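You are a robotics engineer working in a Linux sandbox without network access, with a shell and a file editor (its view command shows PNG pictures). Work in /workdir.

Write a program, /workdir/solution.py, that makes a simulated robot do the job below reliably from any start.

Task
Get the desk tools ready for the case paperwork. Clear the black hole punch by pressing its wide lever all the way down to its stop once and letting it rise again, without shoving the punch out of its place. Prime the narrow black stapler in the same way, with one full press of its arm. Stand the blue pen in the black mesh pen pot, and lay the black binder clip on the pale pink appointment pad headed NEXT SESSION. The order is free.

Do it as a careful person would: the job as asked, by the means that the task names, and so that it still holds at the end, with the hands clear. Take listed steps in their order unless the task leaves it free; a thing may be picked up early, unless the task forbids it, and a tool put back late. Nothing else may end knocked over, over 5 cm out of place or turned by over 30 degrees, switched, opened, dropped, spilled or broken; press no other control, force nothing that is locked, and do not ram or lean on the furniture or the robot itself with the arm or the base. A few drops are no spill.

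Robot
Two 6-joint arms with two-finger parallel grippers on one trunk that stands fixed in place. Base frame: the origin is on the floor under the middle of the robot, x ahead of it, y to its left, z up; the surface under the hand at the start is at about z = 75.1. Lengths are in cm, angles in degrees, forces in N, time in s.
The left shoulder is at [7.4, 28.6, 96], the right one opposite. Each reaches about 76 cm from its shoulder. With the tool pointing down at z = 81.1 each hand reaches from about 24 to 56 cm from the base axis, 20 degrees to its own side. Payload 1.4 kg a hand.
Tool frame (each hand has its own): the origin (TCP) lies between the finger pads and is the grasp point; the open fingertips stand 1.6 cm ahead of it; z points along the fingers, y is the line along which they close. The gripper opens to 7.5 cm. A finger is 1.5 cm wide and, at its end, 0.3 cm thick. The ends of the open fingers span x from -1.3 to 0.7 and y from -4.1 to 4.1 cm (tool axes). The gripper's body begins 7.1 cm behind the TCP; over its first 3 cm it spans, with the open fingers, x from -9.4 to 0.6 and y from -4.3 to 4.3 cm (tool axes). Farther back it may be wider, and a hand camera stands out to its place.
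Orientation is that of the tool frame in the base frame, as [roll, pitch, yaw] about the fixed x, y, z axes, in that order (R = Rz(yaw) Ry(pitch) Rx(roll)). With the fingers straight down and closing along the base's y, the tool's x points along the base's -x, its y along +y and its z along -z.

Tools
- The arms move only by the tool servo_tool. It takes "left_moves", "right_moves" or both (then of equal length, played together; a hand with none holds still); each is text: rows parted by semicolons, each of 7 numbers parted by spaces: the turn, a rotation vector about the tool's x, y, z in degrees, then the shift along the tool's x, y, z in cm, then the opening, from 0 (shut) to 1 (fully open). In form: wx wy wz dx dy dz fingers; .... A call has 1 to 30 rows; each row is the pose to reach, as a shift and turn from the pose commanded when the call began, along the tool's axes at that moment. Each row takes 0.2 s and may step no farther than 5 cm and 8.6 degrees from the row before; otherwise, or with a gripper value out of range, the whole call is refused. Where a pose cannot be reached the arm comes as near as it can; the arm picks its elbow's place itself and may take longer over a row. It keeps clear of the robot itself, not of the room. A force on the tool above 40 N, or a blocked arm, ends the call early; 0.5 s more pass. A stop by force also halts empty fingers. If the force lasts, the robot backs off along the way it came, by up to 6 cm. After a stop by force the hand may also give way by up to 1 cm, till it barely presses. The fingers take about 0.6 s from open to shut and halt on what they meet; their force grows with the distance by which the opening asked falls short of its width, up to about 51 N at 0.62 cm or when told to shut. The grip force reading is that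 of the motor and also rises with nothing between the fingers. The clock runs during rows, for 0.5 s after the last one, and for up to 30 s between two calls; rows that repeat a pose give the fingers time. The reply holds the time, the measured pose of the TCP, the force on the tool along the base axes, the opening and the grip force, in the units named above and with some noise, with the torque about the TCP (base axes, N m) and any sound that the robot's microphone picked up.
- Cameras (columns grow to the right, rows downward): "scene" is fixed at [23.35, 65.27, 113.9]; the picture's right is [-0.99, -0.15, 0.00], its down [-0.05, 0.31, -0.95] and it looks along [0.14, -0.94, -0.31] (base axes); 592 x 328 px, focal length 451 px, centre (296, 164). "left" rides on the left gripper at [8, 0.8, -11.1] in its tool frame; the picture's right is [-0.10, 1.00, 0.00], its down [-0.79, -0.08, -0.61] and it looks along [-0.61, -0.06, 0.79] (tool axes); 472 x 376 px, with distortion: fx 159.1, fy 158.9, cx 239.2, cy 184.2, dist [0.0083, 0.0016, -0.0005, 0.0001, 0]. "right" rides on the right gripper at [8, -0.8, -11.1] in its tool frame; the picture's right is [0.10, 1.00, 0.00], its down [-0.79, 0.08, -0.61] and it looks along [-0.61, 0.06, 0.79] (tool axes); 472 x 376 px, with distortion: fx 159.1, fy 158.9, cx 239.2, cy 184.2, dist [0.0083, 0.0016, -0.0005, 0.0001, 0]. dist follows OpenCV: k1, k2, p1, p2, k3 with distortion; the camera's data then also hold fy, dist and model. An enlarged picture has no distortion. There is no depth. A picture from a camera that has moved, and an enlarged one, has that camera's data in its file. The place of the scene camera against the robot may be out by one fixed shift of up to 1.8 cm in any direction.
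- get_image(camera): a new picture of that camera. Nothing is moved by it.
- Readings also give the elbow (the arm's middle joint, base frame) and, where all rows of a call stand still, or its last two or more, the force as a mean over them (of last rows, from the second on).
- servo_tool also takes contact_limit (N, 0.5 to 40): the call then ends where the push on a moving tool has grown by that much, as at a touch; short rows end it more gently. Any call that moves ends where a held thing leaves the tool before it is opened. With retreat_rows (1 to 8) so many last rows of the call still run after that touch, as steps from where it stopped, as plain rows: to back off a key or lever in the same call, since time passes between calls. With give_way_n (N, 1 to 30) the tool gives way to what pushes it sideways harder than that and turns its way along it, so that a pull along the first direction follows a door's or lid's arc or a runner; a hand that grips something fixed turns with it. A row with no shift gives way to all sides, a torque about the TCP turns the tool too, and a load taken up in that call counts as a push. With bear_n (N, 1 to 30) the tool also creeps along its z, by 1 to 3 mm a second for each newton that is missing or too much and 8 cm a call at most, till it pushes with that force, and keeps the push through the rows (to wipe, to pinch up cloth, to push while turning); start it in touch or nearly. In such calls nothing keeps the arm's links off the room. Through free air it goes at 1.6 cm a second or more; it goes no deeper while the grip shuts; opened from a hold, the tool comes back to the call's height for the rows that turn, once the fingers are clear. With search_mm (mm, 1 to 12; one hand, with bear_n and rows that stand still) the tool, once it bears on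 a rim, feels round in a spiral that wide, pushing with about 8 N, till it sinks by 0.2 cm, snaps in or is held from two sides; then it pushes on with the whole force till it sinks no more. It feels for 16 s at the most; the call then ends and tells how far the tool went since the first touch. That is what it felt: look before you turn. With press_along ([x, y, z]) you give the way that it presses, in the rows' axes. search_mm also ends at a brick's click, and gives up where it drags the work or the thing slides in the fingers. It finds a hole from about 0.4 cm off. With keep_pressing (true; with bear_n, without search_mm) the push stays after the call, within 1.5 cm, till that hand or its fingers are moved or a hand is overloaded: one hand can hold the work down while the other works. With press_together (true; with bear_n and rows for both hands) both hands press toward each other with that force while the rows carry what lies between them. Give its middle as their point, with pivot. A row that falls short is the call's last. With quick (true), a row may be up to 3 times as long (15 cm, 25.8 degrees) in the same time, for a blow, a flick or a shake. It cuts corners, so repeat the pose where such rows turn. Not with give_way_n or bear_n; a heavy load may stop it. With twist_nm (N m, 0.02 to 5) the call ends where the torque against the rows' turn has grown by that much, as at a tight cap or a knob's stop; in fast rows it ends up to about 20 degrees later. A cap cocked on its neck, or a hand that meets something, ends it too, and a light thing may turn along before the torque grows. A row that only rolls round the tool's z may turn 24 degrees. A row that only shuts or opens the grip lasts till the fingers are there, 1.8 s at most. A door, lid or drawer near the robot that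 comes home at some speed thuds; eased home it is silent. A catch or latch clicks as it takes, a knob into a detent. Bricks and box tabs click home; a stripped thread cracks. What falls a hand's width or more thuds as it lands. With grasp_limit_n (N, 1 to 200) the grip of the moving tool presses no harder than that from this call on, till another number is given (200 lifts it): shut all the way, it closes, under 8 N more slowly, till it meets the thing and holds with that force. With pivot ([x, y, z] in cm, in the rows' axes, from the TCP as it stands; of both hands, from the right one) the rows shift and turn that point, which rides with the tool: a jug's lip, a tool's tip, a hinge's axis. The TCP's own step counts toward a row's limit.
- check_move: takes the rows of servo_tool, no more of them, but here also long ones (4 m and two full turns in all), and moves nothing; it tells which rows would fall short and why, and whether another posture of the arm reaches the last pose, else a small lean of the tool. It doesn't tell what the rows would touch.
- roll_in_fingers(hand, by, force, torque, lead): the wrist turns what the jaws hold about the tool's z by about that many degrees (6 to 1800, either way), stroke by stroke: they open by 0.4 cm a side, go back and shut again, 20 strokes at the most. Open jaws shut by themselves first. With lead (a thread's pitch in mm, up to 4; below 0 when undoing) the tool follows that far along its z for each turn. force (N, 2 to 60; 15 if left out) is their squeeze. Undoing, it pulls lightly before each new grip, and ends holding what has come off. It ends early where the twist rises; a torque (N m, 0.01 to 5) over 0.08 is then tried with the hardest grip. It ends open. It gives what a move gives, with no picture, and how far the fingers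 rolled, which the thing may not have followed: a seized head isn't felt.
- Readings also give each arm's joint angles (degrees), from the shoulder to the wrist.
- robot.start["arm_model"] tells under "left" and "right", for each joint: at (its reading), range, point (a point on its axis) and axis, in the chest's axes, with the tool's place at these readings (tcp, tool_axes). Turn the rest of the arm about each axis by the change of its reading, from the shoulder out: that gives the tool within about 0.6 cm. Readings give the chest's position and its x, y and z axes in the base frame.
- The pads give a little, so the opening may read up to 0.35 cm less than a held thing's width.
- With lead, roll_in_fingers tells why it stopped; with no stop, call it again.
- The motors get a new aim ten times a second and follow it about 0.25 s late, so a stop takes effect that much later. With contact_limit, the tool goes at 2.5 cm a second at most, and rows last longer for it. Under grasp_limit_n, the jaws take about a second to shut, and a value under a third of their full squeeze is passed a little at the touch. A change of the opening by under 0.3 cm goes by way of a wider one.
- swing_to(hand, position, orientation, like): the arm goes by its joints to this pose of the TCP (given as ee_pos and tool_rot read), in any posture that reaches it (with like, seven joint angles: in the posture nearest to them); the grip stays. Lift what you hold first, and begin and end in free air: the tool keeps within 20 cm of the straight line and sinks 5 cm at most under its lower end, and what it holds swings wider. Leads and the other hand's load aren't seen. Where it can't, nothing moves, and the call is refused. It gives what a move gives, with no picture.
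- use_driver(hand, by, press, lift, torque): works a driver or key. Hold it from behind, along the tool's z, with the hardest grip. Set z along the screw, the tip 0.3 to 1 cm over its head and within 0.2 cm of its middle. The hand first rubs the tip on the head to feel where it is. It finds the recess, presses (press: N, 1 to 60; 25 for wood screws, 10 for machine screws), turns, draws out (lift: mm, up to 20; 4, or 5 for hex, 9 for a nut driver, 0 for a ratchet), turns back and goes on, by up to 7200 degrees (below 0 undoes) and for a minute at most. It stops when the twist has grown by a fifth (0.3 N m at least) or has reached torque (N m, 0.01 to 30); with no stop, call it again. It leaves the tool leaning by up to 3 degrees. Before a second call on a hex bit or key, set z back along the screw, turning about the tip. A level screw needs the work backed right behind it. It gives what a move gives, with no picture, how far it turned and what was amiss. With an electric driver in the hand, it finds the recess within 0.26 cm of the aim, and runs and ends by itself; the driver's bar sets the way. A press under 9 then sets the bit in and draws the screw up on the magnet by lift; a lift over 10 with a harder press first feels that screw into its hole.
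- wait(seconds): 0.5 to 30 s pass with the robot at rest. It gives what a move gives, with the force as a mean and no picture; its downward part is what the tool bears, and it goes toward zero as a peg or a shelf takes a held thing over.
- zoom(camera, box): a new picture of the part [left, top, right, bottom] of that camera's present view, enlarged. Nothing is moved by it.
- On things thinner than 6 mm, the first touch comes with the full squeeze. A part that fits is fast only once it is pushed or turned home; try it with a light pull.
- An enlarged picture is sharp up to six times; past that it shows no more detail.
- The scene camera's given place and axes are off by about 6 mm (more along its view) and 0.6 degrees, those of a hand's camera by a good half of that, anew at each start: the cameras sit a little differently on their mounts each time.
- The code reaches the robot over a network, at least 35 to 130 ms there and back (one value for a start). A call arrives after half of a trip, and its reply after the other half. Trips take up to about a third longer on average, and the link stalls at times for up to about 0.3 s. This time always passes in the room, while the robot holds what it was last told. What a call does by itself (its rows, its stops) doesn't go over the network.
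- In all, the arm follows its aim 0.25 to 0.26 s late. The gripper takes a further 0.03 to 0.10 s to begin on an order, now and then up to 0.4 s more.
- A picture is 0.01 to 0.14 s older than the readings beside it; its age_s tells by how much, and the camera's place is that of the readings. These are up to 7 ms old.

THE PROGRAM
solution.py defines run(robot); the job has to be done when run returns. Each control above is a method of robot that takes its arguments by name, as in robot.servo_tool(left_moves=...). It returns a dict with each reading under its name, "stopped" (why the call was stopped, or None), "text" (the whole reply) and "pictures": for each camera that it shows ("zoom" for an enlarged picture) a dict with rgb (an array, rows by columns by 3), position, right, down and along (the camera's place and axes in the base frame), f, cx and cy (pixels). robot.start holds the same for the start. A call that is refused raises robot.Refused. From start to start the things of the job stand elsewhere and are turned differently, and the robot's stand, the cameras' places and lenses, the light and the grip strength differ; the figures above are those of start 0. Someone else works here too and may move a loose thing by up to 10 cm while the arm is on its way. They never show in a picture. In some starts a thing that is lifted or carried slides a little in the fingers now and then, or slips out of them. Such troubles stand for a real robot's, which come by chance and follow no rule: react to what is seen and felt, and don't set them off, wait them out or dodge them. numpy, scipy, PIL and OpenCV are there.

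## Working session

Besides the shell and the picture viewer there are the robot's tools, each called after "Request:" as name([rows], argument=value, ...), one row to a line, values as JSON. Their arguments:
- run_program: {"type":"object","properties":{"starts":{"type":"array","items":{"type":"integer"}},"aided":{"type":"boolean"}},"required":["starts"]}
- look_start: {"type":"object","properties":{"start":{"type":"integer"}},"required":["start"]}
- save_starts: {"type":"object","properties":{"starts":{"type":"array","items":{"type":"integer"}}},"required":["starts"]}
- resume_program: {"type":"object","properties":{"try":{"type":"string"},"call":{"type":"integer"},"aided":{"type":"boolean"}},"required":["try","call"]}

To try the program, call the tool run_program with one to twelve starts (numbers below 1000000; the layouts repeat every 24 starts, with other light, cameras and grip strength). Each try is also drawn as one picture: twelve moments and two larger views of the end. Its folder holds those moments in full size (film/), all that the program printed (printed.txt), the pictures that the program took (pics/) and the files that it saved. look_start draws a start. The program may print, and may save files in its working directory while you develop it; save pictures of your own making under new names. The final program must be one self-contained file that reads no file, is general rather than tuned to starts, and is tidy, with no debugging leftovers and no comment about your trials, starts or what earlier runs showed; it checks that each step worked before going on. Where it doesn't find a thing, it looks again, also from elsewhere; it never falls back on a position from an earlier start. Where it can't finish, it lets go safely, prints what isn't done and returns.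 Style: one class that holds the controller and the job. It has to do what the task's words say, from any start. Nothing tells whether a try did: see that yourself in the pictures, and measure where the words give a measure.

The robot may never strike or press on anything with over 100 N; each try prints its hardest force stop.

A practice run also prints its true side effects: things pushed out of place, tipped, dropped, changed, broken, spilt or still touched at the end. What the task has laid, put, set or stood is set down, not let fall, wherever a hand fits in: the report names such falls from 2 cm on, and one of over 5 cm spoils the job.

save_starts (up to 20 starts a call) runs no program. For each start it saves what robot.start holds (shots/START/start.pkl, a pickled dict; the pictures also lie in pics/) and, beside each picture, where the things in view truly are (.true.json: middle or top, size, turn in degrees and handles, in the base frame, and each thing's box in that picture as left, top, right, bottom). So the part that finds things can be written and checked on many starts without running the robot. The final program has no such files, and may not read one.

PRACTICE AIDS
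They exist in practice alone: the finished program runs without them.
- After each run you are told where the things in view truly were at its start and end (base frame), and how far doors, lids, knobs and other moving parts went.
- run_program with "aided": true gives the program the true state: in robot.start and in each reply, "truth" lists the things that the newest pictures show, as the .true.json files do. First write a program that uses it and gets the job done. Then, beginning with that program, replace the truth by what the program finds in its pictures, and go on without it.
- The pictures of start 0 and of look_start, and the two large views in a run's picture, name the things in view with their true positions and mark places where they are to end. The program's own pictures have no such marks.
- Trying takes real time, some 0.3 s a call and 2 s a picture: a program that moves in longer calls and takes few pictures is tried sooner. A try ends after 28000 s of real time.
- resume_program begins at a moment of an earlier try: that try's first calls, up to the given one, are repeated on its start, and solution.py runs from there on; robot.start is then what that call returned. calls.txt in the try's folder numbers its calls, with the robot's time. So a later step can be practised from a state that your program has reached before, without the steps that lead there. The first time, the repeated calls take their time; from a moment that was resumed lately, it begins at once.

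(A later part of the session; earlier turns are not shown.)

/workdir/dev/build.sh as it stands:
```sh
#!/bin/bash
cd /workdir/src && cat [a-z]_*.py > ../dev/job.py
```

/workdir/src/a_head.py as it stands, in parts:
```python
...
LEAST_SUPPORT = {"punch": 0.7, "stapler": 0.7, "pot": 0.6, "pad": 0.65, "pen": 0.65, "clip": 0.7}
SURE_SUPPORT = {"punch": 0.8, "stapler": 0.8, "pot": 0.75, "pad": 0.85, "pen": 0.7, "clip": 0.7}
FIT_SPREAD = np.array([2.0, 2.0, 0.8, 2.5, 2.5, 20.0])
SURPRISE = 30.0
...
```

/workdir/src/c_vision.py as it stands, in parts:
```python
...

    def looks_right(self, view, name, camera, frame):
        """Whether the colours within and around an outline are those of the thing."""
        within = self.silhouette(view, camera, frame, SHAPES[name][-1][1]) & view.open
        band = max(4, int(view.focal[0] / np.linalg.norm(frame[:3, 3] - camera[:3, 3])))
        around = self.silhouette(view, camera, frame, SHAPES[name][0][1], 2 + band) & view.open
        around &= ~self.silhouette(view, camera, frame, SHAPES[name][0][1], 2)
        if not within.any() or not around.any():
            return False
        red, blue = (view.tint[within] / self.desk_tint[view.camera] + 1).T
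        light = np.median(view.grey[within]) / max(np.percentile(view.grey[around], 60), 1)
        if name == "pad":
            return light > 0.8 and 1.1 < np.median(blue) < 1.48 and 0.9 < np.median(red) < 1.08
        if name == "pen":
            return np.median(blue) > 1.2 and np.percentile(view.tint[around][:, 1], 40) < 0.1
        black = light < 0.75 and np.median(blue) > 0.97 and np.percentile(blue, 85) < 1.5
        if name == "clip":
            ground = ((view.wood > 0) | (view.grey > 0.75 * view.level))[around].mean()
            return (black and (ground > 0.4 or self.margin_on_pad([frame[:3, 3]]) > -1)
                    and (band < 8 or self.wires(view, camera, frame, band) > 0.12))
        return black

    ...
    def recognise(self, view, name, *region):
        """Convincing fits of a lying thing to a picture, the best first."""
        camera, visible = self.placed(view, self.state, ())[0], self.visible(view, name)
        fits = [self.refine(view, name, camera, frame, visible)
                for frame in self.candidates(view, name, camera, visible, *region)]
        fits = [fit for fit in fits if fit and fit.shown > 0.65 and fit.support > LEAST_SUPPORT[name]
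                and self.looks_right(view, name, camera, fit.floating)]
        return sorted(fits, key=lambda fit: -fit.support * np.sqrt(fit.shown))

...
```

View /workdir/view/a.png

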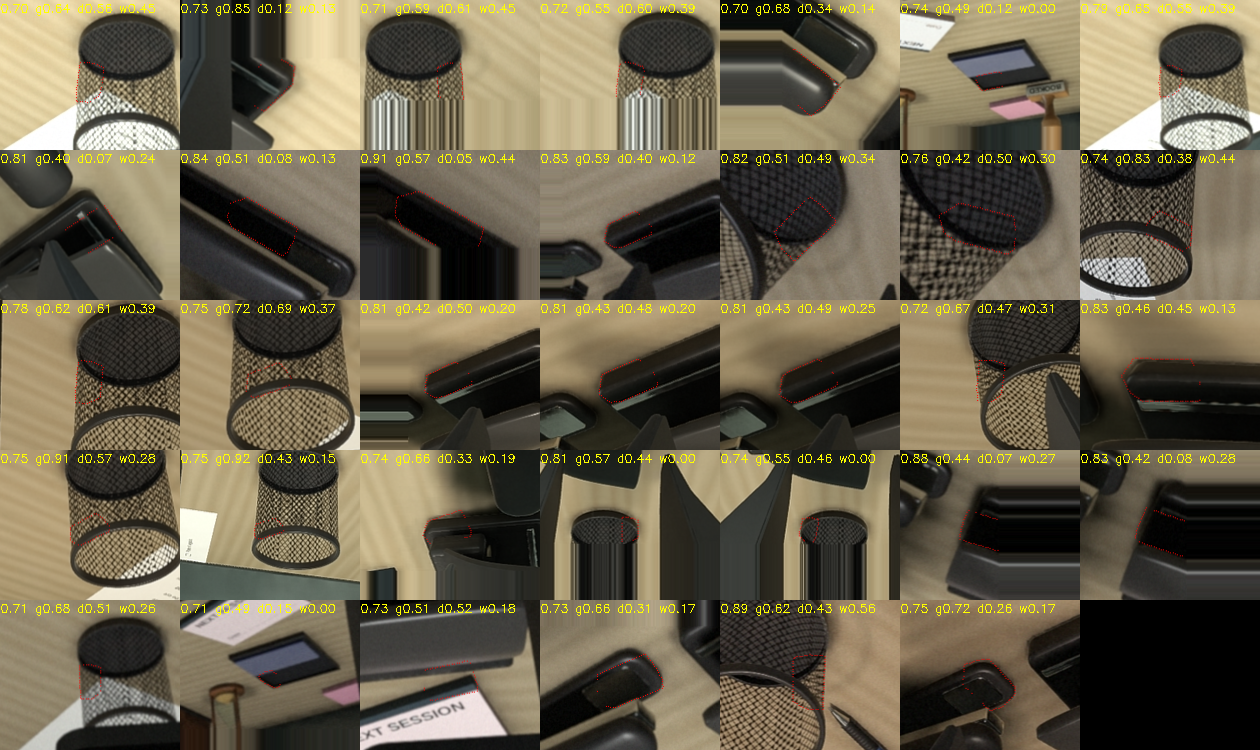

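```bash
cd /workdir/src; python - <<'EOF'
def sub(f,a,b):
    s=open(f).read(); assert s.count(a)==1,(f,a,s.count(a)); open(f,'w').write(s.replace(a,b))
sub('c_vision.py','def looks_right(self, view, name, camera, frame):','def looks_right(self, view, name, camera, frame, visible):')
sub('c_vision.py','''SHAPES[name][0][1], 2 + band) & view.open''','''SHAPES[name][0][1], 2 + band) & (visible > 0)''')
sub('c_vision.py','self.looks_right(view, name, camera, fit.floating)','self.looks_right(view, name, camera, fit.floating, visible)')
sub('c_vision.py','(ground > 0.4 or','(ground > 0.65 or')
sub('a_head.py','"pad": 0.85, "pen": 0.7, "clip": 0.7}\nFIT','"pad": 0.85, "pen": 0.7, "clip": 0.8}\nFIT')
EOF
bash ../dev/build.sh; cd ..; for s in 53 57; do echo == $s; awk '/> press stapler/{p=1} p' runs/012_start$s/log.txt | sed -E 's/ \| (punch|stapler|pad|pot|pen|clip) [01]\.[0-9]+ \[[^]]*\]/+/g' | cut -c1-170; done
```

```text
== 53
> press stapler c28
  plan_press stapler right [ 33.44 -18.2   82.48] heading 23 pitch 10 lean 0 [ 23.  16. 123.  31.  90.   0.] 0.0s False
  pic18 c31 right f348: stapler 0.90 [-0.2 0.3 -0]
  pic19 c33 right f292: stapler 0.90 [-0.5 -0.0 -0]+
83.17/1 82.76/2 82.39/5 81.90/6 81.41/7 81.26/10 81.22/14 81.17/20 84.04/-3
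  pic20 c49 right f350: stapler 0.89 [-0.1 0.4 0]
> press punch c49
  plan_press punch right [41.84 -9.82 83.83] heading 29 pitch 10 lean 0 [29. 36. 88. 45. 90. -0.] 0.0s False
  pic21 c52 right f350: punch 0.94 [0.0 0.5 0]+
  pic22 c55 right f306: punch 0.93 [0.0 0.5 0]+
84.22/1 84.05/5 83.77/5 83.54/6 83.22/8 82.97/9 82.67/11 82.28/13 82.03/17 82.00/18 81.95/21 84.62/-2
  pic23 c71 right f352: punch 0.97 [0.1 0.5 -0]+
> clip_is_home c71
> pick clip c71
  plan_pick clip right [31.1   0.76 77.05] heading 12 pitch 5 lean 0 [48. 44. 93. 39. 93. 36.] 0.6s True
  pic24 c74 right f637: clip 0.87 [-0.4 0.7 0]
  pic25 c76 right f582: 
> find clip right c76
  pic26 c77 right f159: punch 0.96 [0.1 0.5 -0]+
  pic27 c82 left f159: punch 0.91 [-0.0 0.5 -0]+++
  pic28 c86 left f159: punch 0.97 [-0.0 0.5 0]++
  pic29 c90 left f159: punch 0.96 [-0.0 0.5 0]++
  pic30 c91 left f638: clip 0.98 [-0.1 0.6 1]
  plan_pick clip right [28.23 -7.17 77.05] heading 35 pitch 5 lean 0 [ 45.  31. 116.  28.  91.  10.] 0.8s True
  pic31 c95 right f637: clip 0.84 [-0.3 0.5 0]
  pic32 c97 right f582: clip 0.83 [-0.3 0.5 -0]
  lower c103 off [ 0.03 -0.01  0.  ] F [-0.5, -0.1, 1.2]
  gap 3.14 grip [-0.16 -0.    1.97] angle 5 est [29.19 -6.47 82.81] true [29.5, -7.0, 82.8] 2
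> lay_clip c105
  release_pose clip right [ 52.97 -24.62  78.  ] heading 7 pitch 5 lean 0 [ 7. 61. 58. 56. 90.  0.] 0.0s True
  pic33 c109 right f328: pad 1.00 [0.0 0.3 1]
  lower c115 off [-0.18 -0.05 -0.17] F [-6.1, -0.2, 0.8]
> clip_is_home c117
  pic34 c119 right f399: pad 1.00 [0.0 0.5 1]+
  pic35 c120 right f637: pad 1.00 [0.0 0.5 1]+
> pen_is_home c120
> pick pen c120
  plan_pick pen left [52.9  11.54 76.88] heading 9 pitch 10 lean -9 [18. 60. 63. 44. 87. 28.] 0.2s True
  pic36 c124 left f361: pen 0.92 [-0.0 0.5 0]
  pic37 c126 left f305: pen 0.81 [-0.2 0.5 0]
77.20/5   lower c130 off [ 0.25 -0.18  0.82] F [1.9, 0.0, 5.0]
> look_at_held_pen left c132
  votes left 6.4 n845
  pic38 c133 left f159: pen 0.98
  gap 0.78 grip [ 4.72 -0.04  1.33] angle 2 est [47.4  10.33 81.01] true [47.6, 10.0, 81.1] 3
  gap 0.78 grip [ 4.72 -0.04  1.33] angle 2 est [47.4  10.33 81.01] true [47.6, 10.0, 81.1] 3
> stand_pen c133
  release_pose pen left [67.79  7.76 87.33] heading -20 pitch 77 lean 0 [ 20.  53.  88. -38.  90.  -0.] 0.0s True
  pic39 c137 right f638: pot 0.74 [0.1 0.8 0]
> look_at_held_pen left right scene c137
  votes left 6.4 n845
  votes right 5.0 n845
  votes scene 0.6 n845
  pic40 c140 left f159: pen 1.00
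  pic41 c140 right f432: pen 0.71+
  pic42 c140 scene f1334: pen 0.57+
  gap 0.78 grip [ 4.65 -0.    0.53] angle 12 est [66.87  8.1  96.  ] true [66.9, 7.4, 95.8] 67
  release_pose pen left [67.61  7.57 87.1 ] heading -20 pitch 87 lean 0 [ 20.  57.  93. -57.  90.   0.] 0.0s True
  pic43 c145 right f159: pot 0.95 [-0.1 0.7 0]
  lower c147 off [ 0.03 -0.07  0.06] F [-4.2, 0.9, 3.3]
> pen_is_home c149
  pic44 c153 left f546: pot 0.86 [-0.0 0.9 0]
  votes left 4.2 n1200
  pic46 c156 left f595: pot 0.73 [-0.1 0.6 0]
  votes left 4.4 n1200
> clip_is_home c157
  pic48 c160 right f407: pad 1.00 [0.0 0.5 1]+
  pic49 c161 right f637: pad 1.00 [0.0 0.5 1]+
left arm [ 0.36  0.3  -0.11  0.07  1.46 -5.33 -0.07 -0.04  0.61] mount [ 0.22 -0.2  -0.26  0.34  0.07  0.16]
right arm [ 0.35  0.11  0.41  0.44  0.97 -0.89  0.38  0.44  0.26] mount [-0.16 -0.13  0.46  0.11 -0.06  0.14]
cpu 15.718351296 calls 162
== 57
> press stapler c25
  plan_press stapler right [36.31 -8.58 82.48] heading 35 pitch 10 lean 0 [ 35.  30. 103.  38.  90.  -0.] 0.0s False
  pic15 c28 right f351: stapler 0.95 [0.0 0.1 1]+
  pic16 c31 right f263: stapler 0.99 [0.0 0.1 1]+
83.13/2 82.75/4 82.31/5 81.87/5 81.61/8 81.58/10 81.52/14 83.29/-2
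  pic17 c43 right f351: stapler 0.98 [0.1 0.1 1]+
> press punch c43
  plan_press punch right [44.29 -0.27 83.8 ] heading 38 pitch 15 lean 0 [38. 48. 68. 49. 90. -0.] 0.0s False
  pic18 c46 right f360: punch 0.87 [-0.2 0.4 -0]+
  pic19 c49 right f277: punch 0.83 [-0.2 0.3 -1]+
84.68/2 84.35/4 84.14/5 83.80/6 83.59/8 83.32/8 83.06/9 82.87/10 82.67/12 82.44/12 82.25/14 82.22/18 82.20/18 85.32/-2
  pic20 c70 right f360: punch 0.81 [-0.1 0.3 -1]+
> clip_is_home c70
> pick clip c70
  plan_pick clip right [35.88  7.37 77.13] heading -267 pitch 20 lean 0 [ 50.  50.  81.  34.  76. -42.] 0.6s True
  pic21 c73 right f489: clip 0.86 [-0.4 0.6 1]
  pic22 c76 right f462: clip 0.84 [-0.4 0.7 1]
77.25/2   lower c83 off [0.16 0.13 0.23] F [-1.7, -1.0, 1.9]
  gap 3.12 grip [0.47 0.   1.97] angle 20 est [35.19  6.15 82.26] true [35.7, 5.4, 82.0] 2
> lay_clip c85
  release_pose clip right [64.87 -6.48 78.87] heading 22 pitch 40 lean 0 [22. 69. 48. 24. 90. -0.] 0.0s True
  pic23 c89 right f238: pad 1.00 [0.0 0.2 3]+
79.27/2   lower c95 off [0.11 0.09 0.4 ] F [-7.1, -2.2, 1.8]
> clip_is_home c97
  pic24 c99 right f519: pad 0.98 [0.1 0.4 4]+
  pic25 c100 right f637: pad 0.99 [0.1 0.4 3]+
> pen_is_home c100
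> pick pen c100
  plan_pick pen left [65.98 23.88 76.96] heading 30 pitch 18 lean -27 [ 0. 69. 52. 28. 79. 38.] 1.6s False
  pic26 c105 left f293: pen 0.89 [0.0 -0.2 -0]
  pic27 c108 left f192: pen 0.81 [0.2 -0.1 -1]
77.35/3   lower c115 off [ 0.12 -0.06  0.89] F [2.7, 0.6, 3.3]
> look_at_held_pen left c117
  votes left 4.7 n845
  pic28 c118 left f159: pen 0.98
  gap 0.86 grip [ 4.33 -0.05  2.43] angle -9 est [64.02 20.42 80.23] true [62.5, 20.7, 81.7] 20
  gap 0.86 grip [ 4.33 -0.05  2.43] angle -9 est [64.02 20.42 80.23] true [62.5, 20.7, 81.7] 20
> set_aside left True c118
77.45/8   lower c125 off [-0.09 -0.24  0.59] F [1.4, -0.9, 7.5]
> pen_is_home c127
> pick pen c127
  plan_pick pen left [31.41  1.45 76.77] heading 34 pitch -10 lean 0 [38. 44. 98. 42. 81. 72.] 0.4s True
  pic29 c133 left f327: stapler 0.93 [0.1 0.2 0]+
  pic30 c136 left f293: pen 1.00 [-0.0 -0.1 0]
76.75/5   lower c140 off [-0.02 -0.04  0.48] F [-2.8, 2.3, 4.6]
> look_at_held_pen left c142
  votes left 4.0 n845
  pic31 c143 left f159: pen 1.00
  gap 0.9 grip [ 4.65 -0.06  4.29] angle -27 est [25.46 -2.25 80.19] true [25.8, -2.0, 81.9] 59
  gap 0.9 grip [ 4.65 -0.06  4.29] angle -27 est [25.46 -2.25 80.19] true [25.8, -2.0, 81.9] 59
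> stand_pen c143
  release_pose pen left [50.2  14.73 88.9 ] heading -19 pitch 53 lean 0 [ 19.  17. 122. -11.  90.  -0.] 0.0s True
  pic32 c147 right f637: pot 0.77 [-0.2 0.4 0]
> look_at_held_pen left right scene c147
  votes left 4.9 n845
  votes right 2.6 n845
  votes scene 0.7 n845
  pic33 c150 left f159: pen 0.92
  pic34 c150 right f438: pen 0.95+
  pic35 c150 scene f1026: pen(x) 0.00+
  gap 0.9 grip [ 4.74 -0.03  2.81] angle -13 est [48.97 15.36 96.69] true [48.7, 14.9, 96.8] 77
  release_pose pen left [50.85 14.19 87.93] heading -19 pitch 62 lean 0 [ 19.  19. 130. -30.  90.  -0.] 0.0s True
  pic36 c155 right f159: punch 1.00 [0.0 0.2 -1]+++
  lower c156 off [ 0.   -0.02  0.03] F [0.1, 0.7, 2.0]
> pen_is_home c158
  pic37 c161 left f399: punch 0.98 [0.1 0.3 -0]+
  votes left 3.4 n1200
  pic39 c164 left f489: pot 0.94 [-0.2 0.2 0]
  votes left 4.8 n1200
> clip_is_home c165
  pic41 c168 right f537: pad 0.99 [0.2 0.4 3]+
  pic42 c169 right f637: pad 0.99 [0.2 0.4 3]+
left arm [-0.18  0.18 -0.21 -0.2  -0.54 -3.31 -0.15  0.2  -0.04] mount [-0.16  0.09  0.41 -0.14 -0.35  0.1 ]
right arm [ 0.16  0.45 -0.32 -0.09 -0.45 -0.36 -0.19  0.05  0.5 ] mount [-0.01 -0.53  0.15  0.15 -0.01  0.23]
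cpu 16.735963322 calls 170
```

```bash
cd /workdir/dev; cat > summ.py <<'EOF'
import sys,glob,re
for f in sorted(glob.glob(f'/workdir/runs/{sys.argv[1]}_start*/log.txt'),key=lambda f:int(re.search(r'start(\d+)',f)[1])):
    n=int(re.search(r'start(\d+)',f)[1]);o=[]
    for l in open(f):
        l=l.strip()
        if m:=re.match(r'> (find|set_aside|recover) ?(\w*).* c(\d+)',l): o.append(f'{m[1].upper()} {m[2]}@{m[3]}')
        elif m:=re.match(r'(plan_pick|plan_press|release_pose) (\w+) (\w)\w+ .* pitch (\S+) lean (\S+) .* (\w+)$',l):
            t=f'{m[2][:3]}{"" if m[1]!="release_pose" else ">"}:{m[3]} p{m[4]}'+(f' l{m[5]}' if m[5] not in('0','-0') else '')
            o.append(t)
        elif m:=re.search(r'lower c\d+ off \[(.*)\] F \[(.*)\]',l): o.append(f'({m[1].split()[2]}/{float(m[2].split(",")[2]):.0f}N)')
        elif re.match(r'\d\d\.\d\d/',l) and 'lower' not in l:
            p=l.split();o.append(f'[{len(p)} {p[-2]}]' if len(p)>2 else l)
        elif l.startswith(('Trouble','Not done','The ','Traceback')) or 'stopped' in l or 'Error' in l: o.append('!!'+l[:110])
        elif m:=re.match(r'cpu (\d+).* calls (\d+)',l): o.append(f'cpu{m[1]}')
        elif m:=re.search(r'pic(\d+) .*(pen|clip|punch|stapler|pot|pad) \S+ \[(\S+) (\S+) (\S+)\]',l):
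            for k in re.finditer(r'(pen|clip|punch|stapler|pot|pad) \S+ \[(\S+) (\S+) (\S+)\]',l):
                if max(abs(float(k[2])),abs(float(k[3])))>3 or abs(float(k[4]))>12: o.append(f'??pic{m[1]} {k[0]}')
    out=[]
    for t in o:
        if not out or out[-1]!=t: out.append(t)
    print(f'{n}(L{n%24}):',' '.join(out)[:int(sys.argv[2]) if len(sys.argv)>2 else 900])
EOF
python summ.py 012 500
```

```text
48(L0): ??pic5 clip 0.95 [16.7 -4.5 93] sta:r p10 [8 81.30/22] pun:r p10 [11 82.09/20] !!Trouble: no hand can take the clip to the pad. RECOVER @71 !!Trouble: no hand can take the clip to the pad. RECOVER @71 !!Trouble: no hand can take the clip to the pad. RECOVER @71 !!Trouble: no hand can take the clip to the pad. RECOVER @71 !!Trouble: no hand can take the clip to the pad. RECOVER @71 !!Trouble: no hand can take the clip to the pad. RECOVER @71 !!Trouble: no hand can take the clip to the pad. RECOVE
50(L2): ??pic4 clip 0.79 [13.1 -7.5 -169] ??pic10 clip 0.50 [13.5 -6.8 -169] ??pic12 clip 0.55 [13.6 -6.8 -170] sta:r p10 [7 81.44/18] pun:r p10 [11 82.11/20] !!Trouble: no hand can take the clip to the pad. RECOVER @71 !!Trouble: no hand can take the clip to the pad. RECOVER @71 !!Trouble: no hand can take the clip to the pad. RECOVER @71 !!Trouble: no hand can take the clip to the pad. RECOVER @71 !!Trouble: no hand can take the clip to the pad. RECOVER @71 !!Trouble: no hand can take the clip to the 
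53(L5): ??pic3 pot 0.84 [-1.1 4.4 0] sta:r p10 [9 81.17/20] pun:r p10 [12 81.95/21] cli:r p5 FIND clip@76 cli:r p5 (0./1N) cli>:r p5 (-0.17/1N) pen:l p10 l-9 (0.82/5N) pen>:l p77 pen>:l p87 (0.06/3N) cpu15
57(L9): sta:r p10 [8 81.52/14] pun:r p15 [14 82.20/18] cli:r p20 (0.23/2N) cli>:r p40 (0.4/2N) pen:l p18 l-27 (0.89/3N) SET_ASIDE left@118 (0.59/8N) pen:l p-10 (0.48/5N) pen>:l p53 pen>:l p62 (0.03/2N) cpu16
```

Request:
run_program(starts=[72,74,76,80,82,83,85,87], aided=true)

```text
start 72: the program ran to its end; ended at 244 s after 156 calls; force stops 0; side effects: none; picture: runs/013_start72/film.png
truly, at the start (base frame, cm): hole punch lever middle [38.4, -10.3, 80.9], turned to -0.0 degrees (shut 0.0, open 16.0); stapler arm middle [25.5, -19.8, 79.2], turned to -0.0 degrees (shut 0.0, open 9.0); pen middle [48.2, 6.7, 75.6], turned -143.0 degrees; pen pot top [55.6, -0.1, 75.5], turned 147.0 degrees; binder clip middle [18.8, -7.5, 75.9], turned 132.0 degrees; appointment pad middle [53.5, -21.8, 75.5], turned -147.0 degrees; stapler middle [25.6, -19.7, 76.7], turned -135.0 degrees; hole punch middle [39.2, -11.0, 77.0], turned -135.0 degrees; green tapping pad middle [30.4, -37.5, 79.4], slid to -0.0 (shut 0.0, open 0.6); yellow tapping pad middle [25.5, -42.4, 79.4], slid to -0.0 (shut 0.0, open 0.6); counter pointer middle [33.5, -43.9, 78.9], turned to 0.0 degrees (shut 0.0, open 243.0); tap counter middle [28.3, -45.3, 76.9], turned -135.0 degrees; red tapping pad middle [20.5, -47.4, 79.4], slid to -0.0 (shut 0.0, open 0.6); ink pad middle [57.0, -34.0, 75.7], turned -135.0 degrees; zero button middle [26.5, -51.0, 79.3], slid to -0.0 (shut 0.0, open 0.6); pen pot middle [55.6, -0.1, 80.0], turned 147.0 degrees
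truly, at the end (base frame, cm): hole punch lever middle [38.5, -10.3, 80.9], turned to -0.0 degrees (shut 0.0, open 16.0); stapler arm middle [25.5, -19.8, 79.2], turned to -0.0 degrees (shut 0.0, open 9.0); pen middle [56.1, -0.2, 81.3], turned 147.0 degrees; pen pot top [55.7, -0.1, 75.5], turned 147.0 degrees; binder clip middle [53.3, -22.0, 76.8], turned 101.0 degrees; appointment pad middle [53.5, -21.8, 75.5], turned -147.0 degrees; yellow tapping pad middle [25.5, -42.4, 79.4], slid to -0.0 (shut 0.0, open 0.6); green tapping pad middle [30.4, -37.5, 79.4], slid to -0.0 (shut 0.0, open 0.6); counter pointer middle [33.5, -43.9, 78.9], turned to 0.0 degrees (shut 0.0, open 243.0); red tapping pad middle [20.5, -47.4, 79.4], slid to -0.0 (shut 0.0, open 0.6); zero button middle [26.5, -51.0, 79.3], slid to -0.0 (shut 0.0, open 0.6); tap counter middle [28.3, -45.3, 76.9], turned -135.0 degrees; dial middle [13.8, -55.5, 79.9], turned to 0.0 degrees (shut 0.0, open 355.0); kitchen timer middle [13.8, -55.5, 76.8], turned -135.0 degrees; stapler middle [25.6, -19.7, 76.7], turned -135.0 degrees; index card middle [29.0, -61.5, 75.2], turned -133.0 degrees
truly, parts that move: hole punch lever turns from 0 (shut) to 16 (open) degrees: -0 at the start, -0 to 16 on the way, -0 at the end; stapler arm turns from 0 (shut) to 9 (open) degrees: -0 at the start, -0 to 9 on the way, -0 at the end; green tapping pad slides from 0 (shut) to 6 (open) mm: -0 at the start, -0 to -0 on the way, -0 at the end; yellow tapping pad slides from 0 (shut) to 6 (open) mm: -0 at the start, -0 to -0 on the way, -0 at the end; counter pointer turns from 0 (shut) to 243 (open) degrees: 0 at the start, 0 to 0 on the way, 0 at the end; red tapping pad slides from 0 (shut) to 6 (open) mm: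 -0 at the start, -0 to -0 on the way, -0 at the end; zero button slides from 0 (shut) to 6 (open) mm: -0 at the start, -0 to -0 on the way, -0 at the end; ink pad lid turns from 0 (shut) to 180 (open) degrees: 180 at the start, 180 to 180 on the way, 180 at the end

start 74: the program ran to its end; ended at 256 s after 163 calls; force stops 0; side effects: none; picture: runs/013_start74/film.png
truly, at the start (base frame, cm): hole punch lever middle [38.7, -10.0, 80.9], turned to -0.0 degrees (shut 0.0, open 16.0); stapler arm middle [25.8, -19.5, 79.2], turned to -0.0 degrees (shut 0.0, open 9.0); pen middle [33.5, 6.2, 75.6], turned -88.0 degrees; pen pot top [54.2, 4.7, 75.5], turned -18.0 degrees; binder clip middle [22.1, -6.4, 75.9], turned -140.0 degrees; appointment pad middle [53.7, -18.6, 75.5], turned 141.0 degrees; stapler middle [25.9, -19.4, 76.7], turned -135.0 degrees; green tapping pad middle [30.4, -37.5, 79.4], slid to -0.0 (shut 0.0, open 0.6); hole punch middle [39.5, -10.7, 77.0], turned -135.0 degrees; yellow tapping pad middle [25.5, -42.4, 79.4], slid to -0.0 (shut 0.0, open 0.6); counter pointer middle [33.5, -43.9, 78.9], turned to 0.0 degrees (shut 0.0, open 243.0); tap counter middle [28.3, -45.2, 76.9], turned -135.0 degrees; red tapping pad middle [20.5, -47.4, 79.4], slid to -0.0 (shut 0.0, open 0.6); pen pot middle [54.2, 4.7, 80.0], turned -18.0 degrees; zero button middle [26.5, -51.0, 79.3], slid to -0.0 (shut 0.0, open 0.6); ink pad middle [57.2, -33.8, 75.7], turned -135.0 degrees
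truly, at the end (base frame, cm): hole punch lever middle [38.8, -10.0, 80.9], turned to -0.0 degrees (shut 0.0, open 16.0); stapler arm middle [25.8, -19.5, 79.2], turned to -0.0 degrees (shut 0.0, open 9.0); pen middle [54.5, 5.2, 81.3], turned -137.0 degrees; pen pot top [54.2, 4.8, 75.5], turned -18.0 degrees; binder clip middle [54.2, -18.5, 76.8], turned 104.0 degrees; appointment pad middle [53.7, -18.6, 75.5], turned 141.0 degrees; yellow tapping pad middle [25.5, -42.4, 79.4], slid to -0.0 (shut 0.0, open 0.6); green tapping pad middle [30.4, -37.5, 79.4], slid to -0.0 (shut 0.0, open 0.6); counter pointer middle [33.5, -43.9, 78.9], turned to 0.0 degrees (shut 0.0, open 243.0); red tapping pad middle [20.5, -47.4, 79.4], slid to -0.0 (shut 0.0, open 0.6); zero button middle [26.5, -51.0, 79.3], slid to -0.0 (shut 0.0, open 0.6); tap counter middle [28.3, -45.2, 76.9], turned -135.0 degrees; metronome weight middle [46.1, -57.4, 89.8], slid to -0.0 (shut -3.0, open 2.8); dial middle [13.8, -55.5, 79.9], turned to 0.0 degrees (shut 0.0, open 355.0); kitchen timer middle [13.8, -55.5, 76.8], turned -135.0 degrees; metronome catch middle [43.7, -57.0, 77.9], slid to 2.8 (shut 0.0, open 2.8)
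truly, parts that move: hole punch lever turns from 0 (shut) to 16 (open) degrees: -0 at the start, -0 to 16 on the way, -0 at the end; stapler arm turns from 0 (shut) to 9 (open) degrees: -0 at the start, -0 to 9 on the way, -0 at the end; green tapping pad slides from 0 (shut) to 6 (open) mm: -0 at the start, -0 to -0 on the way, -0 at the end; yellow tapping pad slides from 0 (shut) to 6 (open) mm: -0 at the start, -0 to -0 on the way, -0 at the end; counter pointer turns from 0 (shut) to 243 (open) degrees: 0 at the start, 0 to 0 on the way, 0 at the end; red tapping pad slides from 0 (shut) to 6 (open) mm: -0 at the start, -0 to -0 on the way, -0 at the end; zero button slides from 0 (shut) to 6 (open) mm: -0 at the start, -0 to -0 on the way, -0 at the end; ink pad lid turns from 0 (shut) to 180 (open) degrees: 180 at the start, 180 to 180 on the way, 180 at the end

start 76: the program ran to its end; ended at 211 s after 140 calls; force stops 18, the hardest at 40 N; side effects: pen blue is still touched; picture: runs/013_start76/film.png
truly, at the start (base frame, cm): hole punch lever middle [42.3, -5.9, 80.9], turned to -0.0 degrees (shut 0.0, open 16.0); stapler arm middle [29.3, -15.4, 79.2], turned to -0.0 degrees (shut 0.0, open 9.0); pen middle [53.8, 4.9, 75.6], turned 129.0 degrees; pen pot top [61.9, 9.9, 75.5], turned 131.0 degrees; binder clip middle [39.9, 8.4, 75.9], turned 132.0 degrees; appointment pad middle [62.4, -9.3, 75.5], turned -68.0 degrees; stapler middle [29.4, -15.3, 76.7], turned -135.0 degrees; hole punch middle [43.0, -6.6, 77.0], turned -135.0 degrees; green tapping pad middle [33.9, -41.0, 79.4], slid to -0.0 (shut 0.0, open 0.6); yellow tapping pad middle [29.0, -46.0, 79.4], slid to -0.0 (shut 0.0, open 0.6); pen pot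 middle [61.9, 9.9, 80.0], turned 131.0 degrees; counter pointer middle [37.0, -47.4, 78.9], turned to 0.0 degrees (shut 0.0, open 243.0); tap counter middle [31.8, -48.8, 76.9], turned -135.0 degrees; red tapping pad middle [24.1, -50.9, 79.4], slid to -0.0 (shut 0.0, open 0.6); ink pad middle [60.8, -29.7, 75.7], turned -135.0 degrees; zero button middle [30.1, -54.5, 79.3], slid to -0.0 (shut 0.0, open 0.6)
truly, at the end (base frame, cm): hole punch lever middle [42.2, -6.1, 80.9], turned to -0.0 degrees (shut 0.0, open 16.0); stapler arm middle [29.3, -15.4, 79.2], turned to -0.0 degrees (shut 0.0, open 9.0); pen middle [44.0, 0.6, 81.4], turned 164.0 degrees; pen pot top [61.9, 9.9, 75.5], turned 131.0 degrees; binder clip middle [53.1, -13.8, 75.9], turned 112.0 degrees; appointment pad middle [62.4, -9.3, 75.5], turned -68.0 degrees; hole punch middle [42.9, -6.8, 77.0], turned -134.0 degrees; pen pot middle [61.9, 9.9, 80.0], turned 131.0 degrees; stapler middle [29.4, -15.3, 76.7], turned -135.0 degrees; top desk drawer middle [63.5, 6.5, 61.4], slid to 0.0 (shut 0.0, open 40.0); ink pad middle [60.8, -29.7, 75.7], turned -135.0 degrees; tapping round sheet middle [84.1, 2.8, 75.1], its own corners [[82.0, 15.5, 75.2], [71.5, 5.0, 75.1], [86.3, -9.8, 75.1], [96.8, 0.7, 75.1]], 100% lying open; ink pad lid middle [65.9, -34.8, 75.3], turned to 180.0 degrees (shut 0.0, open 180.0); green tapping pad middle [33.9, -41.0, 79.4], slid to -0.0 (shut 0.0, open 0.6); middle desk drawer middle [63.7, 6.3, 43.0], slid to 0.0 (shut 0.0, open 40.0)
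truly, parts that move: hole punch lever turns from 0 (shut) to 16 (open) degrees: -0 at the start, -0 to 16 on the way, -0 at the end; stapler arm turns from 0 (shut) to 9 (open) degrees: -0 at the start, -0 to 9 on the way, -0 at the end; green tapping pad slides from 0 (shut) to 6 (open) mm: -0 at the start, -0 to -0 on the way, -0 at the end; yellow tapping pad slides from 0 (shut) to 6 (open) mm: -0 at the start, -0 to -0 on the way, -0 at the end; counter pointer turns from 0 (shut) to 243 (open) degrees: 0 at the start, 0 to 0 on the way, 0 at the end; red tapping pad slides from 0 (shut) to 6 (open) mm: -0 at the start, -0 to -0 on the way, -0 at the end; zero button slides from 0 (shut) to 6 (open) mm: -0 at the start, -0 to -0 on the way, -0 at the end; ink pad lid turns from 0 (shut) to 180 (open) degrees: 180 at the start, 180 to 180 on the way, 180 at the end

start 80: the program ran to its end; ended at 1101 s after 669 calls; force stops 0; side effects: none; picture: runs/013_start80/film.png
truly, at the start (base frame, cm): hole punch lever middle [39.6, -2.1, 80.9], turned to -0.0 degrees (shut 0.0, open 16.0); stapler arm middle [26.6, -11.6, 79.2], turned to -0.0 degrees (shut 0.0, open 9.0); pen middle [33.9, 14.4, 75.6], turned 86.0 degrees; pen pot top [51.7, 7.8, 75.5], turned -132.0 degrees; binder clip middle [27.2, 0.1, 75.9], turned -73.0 degrees; appointment pad middle [50.1, -14.4, 75.5], turned -147.0 degrees; stapler middle [26.7, -11.5, 76.7], turned -135.0 degrees; hole punch middle [40.3, -2.8, 77.0], turned -135.0 degrees; green tapping pad middle [30.4, -30.4, 79.4], slid to -0.0 (shut 0.0, open 0.6); yellow tapping pad middle [25.5, -35.4, 79.4], slid to -0.0 (shut 0.0, open 0.6); counter pointer middle [33.5, -36.8, 78.9], turned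 to 0.0 degrees (shut 0.0, open 243.0); pen pot middle [51.7, 7.8, 80.0], turned -132.0 degrees; tap counter middle [28.3, -38.2, 76.9], turned -135.0 degrees; red tapping pad middle [20.5, -40.3, 79.4], slid to -0.0 (shut 0.0, open 0.6); zero button middle [26.5, -43.9, 79.3], slid to -0.0 (shut 0.0, open 0.6); ink pad middle [58.1, -25.8, 75.7], turned -135.0 degrees
truly, at the end (base frame, cm): hole punch lever middle [39.6, -2.1, 80.9], turned to -0.0 degrees (shut 0.0, open 16.0); stapler arm middle [26.6, -11.6, 79.2], turned to -0.0 degrees (shut 0.0, open 9.0); pen middle [53.4, 6.7, 82.2], turned -32.0 degrees; pen pot top [51.7, 7.8, 75.5], turned -132.0 degrees; binder clip middle [19.7, -6.2, 75.9], turned -68.0 degrees; appointment pad middle [50.1, -14.4, 75.5], turned -147.0 degrees; zero button middle [26.5, -43.9, 79.3], slid to -0.0 (shut 0.0, open 0.6); red tapping pad middle [20.5, -40.3, 79.4], slid to -0.0 (shut 0.0, open 0.6); yellow tapping pad middle [25.5, -35.4, 79.4], slid to -0.0 (shut 0.0, open 0.6); counter pointer middle [33.5, -36.8, 78.9], turned to 0.0 degrees (shut 0.0, open 243.0); tap counter middle [28.3, -38.2, 76.9], turned -135.0 degrees; green tapping pad middle [30.4, -30.4, 79.4], slid to -0.0 (shut 0.0, open 0.6); metronome weight middle [46.1, -50.3, 89.8], slid to -0.0 (shut -3.0, open 2.8); dial middle [13.8, -48.4, 79.9], turned to 0.0 degrees (shut 0.0, open 355.0); kitchen timer middle [13.8, -48.4, 76.8], turned -135.0 degrees; index card middle [29.0, -54.4, 75.2], turned -133.0 degrees
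truly, parts that move: hole punch lever turns from 0 (shut) to 16 (open) degrees: -0 at the start, -0 to 16 on the way, -0 at the end; stapler arm turns from 0 (shut) to 9 (open) degrees: -0 at the start, -0 to 9 on the way, -0 at the end; green tapping pad slides from 0 (shut) to 6 (open) mm: -0 at the start, -0 to -0 on the way, -0 at the end; yellow tapping pad slides from 0 (shut) to 6 (open) mm: -0 at the start, -0 to -0 on the way, -0 at the end; counter pointer turns from 0 (shut) to 243 (open) degrees: 0 at the start, 0 to 0 on the way, 0 at the end; red tapping pad slides from 0 (shut) to 6 (open) mm: -0 at the start, -0 to -0 on the way, -0 at the end; zero button slides from 0 (shut) to 6 (open) mm: -0 at the start, -0 to -0 on the way, -0 at the end; metronome catch slides from 0 (shut) to 28 (open) mm: 28 at the start, 28 to 28 on the way, 28 at the end

start 82: the program ran to its end; ended at 261 s after 152 calls; force stops 0; side effects: none; picture: runs/013_start82/film.png
truly, at the start (base frame, cm): hole punch lever middle [38.8, -9.9, 80.9], turned to -0.0 degrees (shut 0.0, open 16.0); stapler arm middle [25.9, -19.4, 79.2], turned to -0.0 degrees (shut 0.0, open 9.0); pen middle [30.3, -2.0, 75.6], turned -135.0 degrees; pen pot top [53.2, 2.1, 75.5], turned -111.0 degrees; binder clip middle [31.0, -7.0, 75.9], turned -40.0 degrees; appointment pad middle [42.6, -29.6, 75.5], turned -27.0 degrees; green tapping pad middle [30.4, -37.5, 79.4], slid to -0.0 (shut 0.0, open 0.6); stapler middle [26.0, -19.3, 76.7], turned -135.0 degrees; yellow tapping pad middle [25.5, -42.4, 79.4], slid to -0.0 (shut 0.0, open 0.6); counter pointer middle [33.5, -43.9, 78.9], turned to 0.0 degrees (shut 0.0, open 243.0); tap counter middle [28.3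, -45.3, 76.9], turned -135.0 degrees; hole punch middle [39.5, -10.7, 77.0], turned -135.0 degrees; red tapping pad middle [20.5, -47.4, 79.4], slid to -0.0 (shut 0.0, open 0.6); zero button middle [26.5, -51.0, 79.3], slid to -0.0 (shut 0.0, open 0.6); pen pot middle [53.2, 2.1, 80.0], turned -111.0 degrees; metronome weight middle [46.1, -57.4, 89.8], slid to -0.0 (shut -3.0, open 2.8)
truly, at the end (base frame, cm): hole punch lever middle [38.8, -9.9, 80.9], turned to -0.0 degrees (shut 0.0, open 16.0); stapler arm middle [25.9, -19.4, 79.2], turned to -0.0 degrees (shut 0.0, open 9.0); pen middle [53.9, 2.2, 81.3], turned 154.0 degrees; pen pot top [53.3, 2.0, 75.5], turned -111.0 degrees; binder clip middle [42.8, -29.9, 76.8], turned -90.0 degrees; appointment pad middle [42.6, -29.6, 75.5], turned -27.0 degrees; yellow tapping pad middle [25.5, -42.4, 79.4], slid to -0.0 (shut 0.0, open 0.6); green tapping pad middle [30.4, -37.5, 79.4], slid to -0.0 (shut 0.0, open 0.6); counter pointer middle [33.5, -43.9, 78.9], turned to 0.0 degrees (shut 0.0, open 243.0); red tapping pad middle [20.5, -47.4, 79.4], slid to -0.0 (shut 0.0, open 0.6); zero button middle [26.5, -51.0, 79.3], slid to -0.0 (shut 0.0, open 0.6); tap counter middle [28.3, -45.3, 76.9], turned -135.0 degrees; metronome weight middle [46.1, -57.4, 89.8], slid to -0.0 (shut -3.0, open 2.8); dial middle [13.8, -55.5, 79.9], turned to 0.0 degrees (shut 0.0, open 355.0); kitchen timer middle [13.8, -55.5, 76.8], turned -135.0 degrees; stapler middle [26.0, -19.3, 76.7], turned -135.0 degrees
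truly, parts that move: hole punch lever turns from 0 (shut) to 16 (open) degrees: -0 at the start, -0 to 16 on the way, -0 at the end; stapler arm turns from 0 (shut) to 9 (open) degrees: -0 at the start, -0 to 9 on the way, -0 at the end; green tapping pad slides from 0 (shut) to 6 (open) mm: -0 at the start, -0 to -0 on the way, -0 at the end; yellow tapping pad slides from 0 (shut) to 6 (open) mm: -0 at the start, -0 to -0 on the way, -0 at the end; counter pointer turns from 0 (shut) to 243 (open) degrees: 0 at the start, 0 to 0 on the way, 0 at the end; red tapping pad slides from 0 (shut) to 6 (open) mm: -0 at the start, -0 to -0 on the way, -0 at the end; zero button slides from 0 (shut) to 6 (open) mm: -0 at the start, -0 to -0 on the way, -0 at the end; metronome weight slides from -30 (shut) to 28 (open) mm: -0 at the start, -0 to -0 on the way, -0 at the end

start 83: the program ran to its end; ended at 246 s after 152 calls; force stops 0; side effects: none; picture: runs/013_start83/film.png
truly, at the start (base frame, cm): hole punch lever middle [40.7, -4.4, 80.9], turned to -0.0 degrees (shut 0.0, open 16.0); stapler arm middle [27.8, -13.8, 79.2], turned to -0.0 degrees (shut 0.0, open 9.0); pen middle [51.0, 23.5, 75.6], turned 0.0 degrees; pen pot top [60.1, 5.8, 75.5], turned -161.0 degrees; binder clip middle [33.2, 7.6, 75.9], turned 104.0 degrees; appointment pad middle [62.2, -10.5, 75.5], turned -125.0 degrees; stapler middle [27.9, -13.7, 76.7], turned -135.0 degrees; hole punch middle [41.4, -5.1, 77.0], turned -135.0 degrees; green tapping pad middle [30.4, -37.5, 79.4], slid to -0.0 (shut 0.0, open 0.6); yellow tapping pad middle [25.5, -42.4, 79.4], slid to -0.0 (shut 0.0, open 0.6); pen pot middle [60.1, 5.8, 80.0], turned -161.0 degrees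; counter pointer middle [33.5, -43.9, 78.9], turned to 0.0 degrees (shut 0.0, open 243.0); tap counter middle [28.3, -45.3, 76.9], turned -135.0 degrees; ink pad middle [59.2, -28.1, 75.7], turned -135.0 degrees; red tapping pad middle [20.5, -47.4, 79.4], slid to -0.0 (shut 0.0, open 0.6)
truly, at the end (base frame, cm): hole punch lever middle [40.7, -4.3, 80.9], turned to -0.0 degrees (shut 0.0, open 16.0); stapler arm middle [27.8, -13.8, 79.2], turned to -0.0 degrees (shut 0.0, open 9.0); pen middle [60.5, 5.2, 81.3], turned -39.0 degrees; pen pot top [60.1, 5.8, 75.5], turned -161.0 degrees; binder clip middle [61.6, -10.9, 76.8], turned 110.0 degrees; appointment pad middle [62.2, -10.5, 75.5], turned -125.0 degrees; yellow tapping pad middle [25.5, -42.4, 79.4], slid to -0.0 (shut 0.0, open 0.6); green tapping pad middle [30.4, -37.5, 79.4], slid to -0.0 (shut 0.0, open 0.6); red tapping pad middle [20.5, -47.4, 79.4], slid to -0.0 (shut 0.0, open 0.6); counter pointer middle [33.5, -43.9, 78.9], turned to 0.0 degrees (shut 0.0, open 243.0); zero button middle [26.5, -51.0, 79.3], slid to -0.0 (shut 0.0, open 0.6); tap counter middle [28.3, -45.3, 76.9], turned -135.0 degrees; dial middle [13.8, -55.5, 79.9], turned to 0.0 degrees (shut 0.0, open 355.0); metronome weight middle [46.1, -57.4, 89.8], slid to -0.0 (shut -3.0, open 2.8); kitchen timer middle [13.8, -55.5, 76.8], turned -135.0 degrees; index card middle [29.0, -61.5, 75.2], turned -133.0 degrees
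truly, parts that move: hole punch lever turns from 0 (shut) to 16 (open) degrees: -0 at the start, -0 to 16 on the way, -0 at the end; stapler arm turns from 0 (shut) to 9 (open) degrees: -0 at the start, -0 to 9 on the way, -0 at the end; green tapping pad slides from 0 (shut) to 6 (open) mm: -0 at the start, -0 to -0 on the way, -0 at the end; yellow tapping pad slides from 0 (shut) to 6 (open) mm: -0 at the start, -0 to -0 on the way, -0 at the end; counter pointer turns from 0 (shut) to 243 (open) degrees: 0 at the start, 0 to 0 on the way, 0 at the end; red tapping pad slides from 0 (shut) to 6 (open) mm: -0 at the start, -0 to -0 on the way, -0 at the end; top desk drawer slides from 0 (shut) to 400 (open) mm: 0 at the start, 0 to 0 on the way, 0 at the end; zero button slides from 0 (shut) to 6 (open) mm: -0 at the start, -0 to -0 on the way, -0 at the end

start 85: the program ran to its end; ended at 415 s after 240 calls; force stops 0; side effects: none; picture: runs/013_start85/film.png
truly, at the start (base frame, cm): hole punch lever middle [47.5, -8.3, 80.9], turned to -0.0 degrees (shut 0.0, open 16.0); stapler arm middle [34.6, -17.8, 79.2], turned to -0.0 degrees (shut 0.0, open 9.0); pen middle [60.0, 19.2, 75.6], turned 64.0 degrees; pen pot top [66.4, 10.3, 75.5], turned 59.0 degrees; binder clip middle [44.3, 10.3, 75.9], turned -122.0 degrees; appointment pad middle [71.5, -15.0, 75.5], turned 84.0 degrees; red tapping pad middle [27.6, -47.4, 79.4], slid to -0.0 (shut 0.0, open 0.6); yellow tapping pad middle [32.5, -42.4, 79.4], slid to -0.0 (shut 0.0, open 0.6); zero button middle [33.6, -51.0, 79.3], slid to -0.0 (shut 0.0, open 0.6); dial middle [20.9, -55.5, 79.9], turned to 0.0 degrees (shut 0.0, open 355.0); tap counter middle [35.4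, -45.2, 76.9], turned -135.0 degrees; kitchen timer middle [20.9, -55.5, 76.8], turned -135.0 degrees; green tapping pad middle [37.5, -37.5, 79.4], slid to -0.0 (shut 0.0, open 0.6); counter pointer middle [40.6, -43.9, 78.9], turned to 0.0 degrees (shut 0.0, open 243.0); tall glass middle [14.9, -62.9, 83.0], turned -135.0 degrees; index card middle [36.1, -61.5, 75.2], turned -133.0 degrees
truly, at the end (base frame, cm): hole punch lever middle [47.5, -8.3, 80.9], turned to -0.0 degrees (shut 0.0, open 16.0); stapler arm middle [34.6, -17.8, 79.2], turned to -0.0 degrees (shut 0.0, open 9.0); pen middle [68.7, 10.4, 82.2], turned 171.0 degrees; pen pot top [66.4, 10.3, 75.5], turned 59.0 degrees; binder clip middle [74.4, -14.7, 76.8], turned -76.0 degrees; appointment pad middle [71.5, -15.0, 75.5], turned 84.0 degrees; yellow tapping pad middle [32.5, -42.4, 79.4], slid to -0.0 (shut 0.0, open 0.6); red tapping pad middle [27.6, -47.4, 79.4], slid to -0.0 (shut 0.0, open 0.6); green tapping pad middle [37.5, -37.5, 79.4], slid to -0.0 (shut 0.0, open 0.6); zero button middle [33.6, -51.0, 79.3], slid to -0.0 (shut 0.0, open 0.6); tap counter middle [35.4, -45.2, 76.9], turned -135.0 degrees; counter pointer middle [40.6, -43.9, 78.9], turned to 0.0 degrees (shut 0.0, open 243.0); dial middle [20.9, -55.5, 79.9], turned to 0.0 degrees (shut 0.0, open 355.0); kitchen timer middle [20.9, -55.5, 76.8], turned -135.0 degrees; tall glass middle [14.9, -62.9, 83.0], turned -135.0 degrees; stapler middle [34.7, -17.7, 76.7], turned -135.0 degrees
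truly, parts that move: hole punch lever turns from 0 (shut) to 16 (open) degrees: -0 at the start, -0 to 16 on the way, -0 at the end; stapler arm turns from 0 (shut) to 9 (open) degrees: -0 at the start, -0 to 9 on the way, -0 at the end; red tapping pad slides from 0 (shut) to 6 (open) mm: -0 at the start, -0 to -0 on the way, -0 at the end; yellow tapping pad slides from 0 (shut) to 6 (open) mm: -0 at the start, -0 to -0 on the way, -0 at the end; zero button slides from 0 (shut) to 6 (open) mm: -0 at the start, -0 to -0 on the way, -0 at the end; dial turns from 0 (shut) to 355 (open) degrees: 0 at the start, 0 to 0 on the way, 0 at the end; green tapping pad slides from 0 (shut) to 6 (open) mm: -0 at the start, -0 to -0 on the way, -0 at the end; counter pointer turns from 0 (shut) to 243 (open) degrees: 0 at the start, 0 to 0 on the way, 0 at the end

start 87: the program ran to its end; ended at 280 s after 155 calls; force stops 0; side effects: none; picture: runs/013_start87/film.png
truly, at the start (base frame, cm): hole punch lever middle [49.7, 1.0, 80.9], turned to -0.0 degrees (shut 0.0, open 16.0); stapler arm middle [36.7, -8.5, 79.2], turned to -0.0 degrees (shut 0.0, open 9.0); pen middle [61.9, 28.5, 75.6], turned 61.0 degrees; pen pot top [67.3, 8.5, 75.5], turned -73.0 degrees; binder clip middle [46.6, 14.5, 75.9], turned 58.0 degrees; appointment pad middle [64.5, -9.9, 75.5], turned -160.0 degrees; stapler middle [36.8, -8.4, 76.7], turned -135.0 degrees; green tapping pad middle [33.9, -33.9, 79.4], slid to -0.0 (shut 0.0, open 0.6); hole punch middle [50.4, 0.2, 77.0], turned -135.0 degrees; yellow tapping pad middle [29.0, -38.9, 79.4], slid to -0.0 (shut 0.0, open 0.6); counter pointer middle [37.0, -40.3, 78.9], turned to 0.0 degrees (shut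 0.0, open 243.0); tap counter middle [31.8, -41.7, 76.9], turned -135.0 degrees; red tapping pad middle [24.1, -43.8, 79.4], slid to -0.0 (shut 0.0, open 0.6); zero button middle [30.1, -47.4, 79.3], slid to -0.0 (shut 0.0, open 0.6)
truly, at the end (base frame, cm): hole punch lever middle [49.7, 0.9, 80.9], turned to -0.0 degrees (shut 0.0, open 16.0); stapler arm middle [36.8, -8.5, 79.2], turned to -0.0 degrees (shut 0.0, open 9.0); pen middle [67.9, 8.5, 81.3], turned 167.0 degrees; pen pot top [67.3, 8.5, 75.5], turned -73.0 degrees; binder clip middle [64.6, -9.7, 76.8], turned -71.0 degrees; appointment pad middle [64.5, -9.9, 75.5], turned -161.0 degrees; yellow tapping pad middle [29.0, -38.9, 79.4], slid to -0.0 (shut 0.0, open 0.6); red tapping pad middle [24.1, -43.8, 79.4], slid to -0.0 (shut 0.0, open 0.6); zero button middle [30.1, -47.4, 79.3], slid to -0.0 (shut 0.0, open 0.6); green tapping pad middle [33.9, -33.9, 79.4], slid to -0.0 (shut 0.0, open 0.6); tap counter middle [31.8, -41.7, 76.9], turned -135.0 degrees; counter pointer middle [37.0, -40.3, 78.9], turned to 0.0 degrees (shut 0.0, open 243.0); dial middle [17.3, -52.0, 79.9], turned to 0.0 degrees (shut 0.0, open 355.0); kitchen timer middle [17.3, -52.0, 76.8], turned -135.0 degrees; index card middle [32.5, -58.0, 75.2], turned -133.0 degrees; tall glass middle [11.3, -59.4, 83.0], turned -135.0 degrees
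truly, parts that move: hole punch lever turns from 0 (shut) to 16 (open) degrees: -0 at the start, -0 to 16 on the way, -0 at the end; stapler arm turns from 0 (shut) to 9 (open) degrees: -0 at the start, -0 to 9 on the way, -0 at the end; green tapping pad slides from 0 (shut) to 6 (open) mm: -0 at the start, -0 to -0 on the way, -0 at the end; yellow tapping pad slides from 0 (shut) to 6 (open) mm: -0 at the start, -0 to -0 on the way, -0 at the end; counter pointer turns from 0 (shut) to 243 (open) degrees: 0 at the start, 0 to 0 on the way, 0 at the end; red tapping pad slides from 0 (shut) to 6 (open) mm: -0 at the start, -0 to -0 on the way, -0 at the end; zero button slides from 0 (shut) to 6 (open) mm: -0 at the start, -0 to -0 on the way, -0 at the end; top desk drawer slides from 0 (shut) to 400 (open) mm: 0 at the start, 0 to 0 on the way, 0 at the end
```

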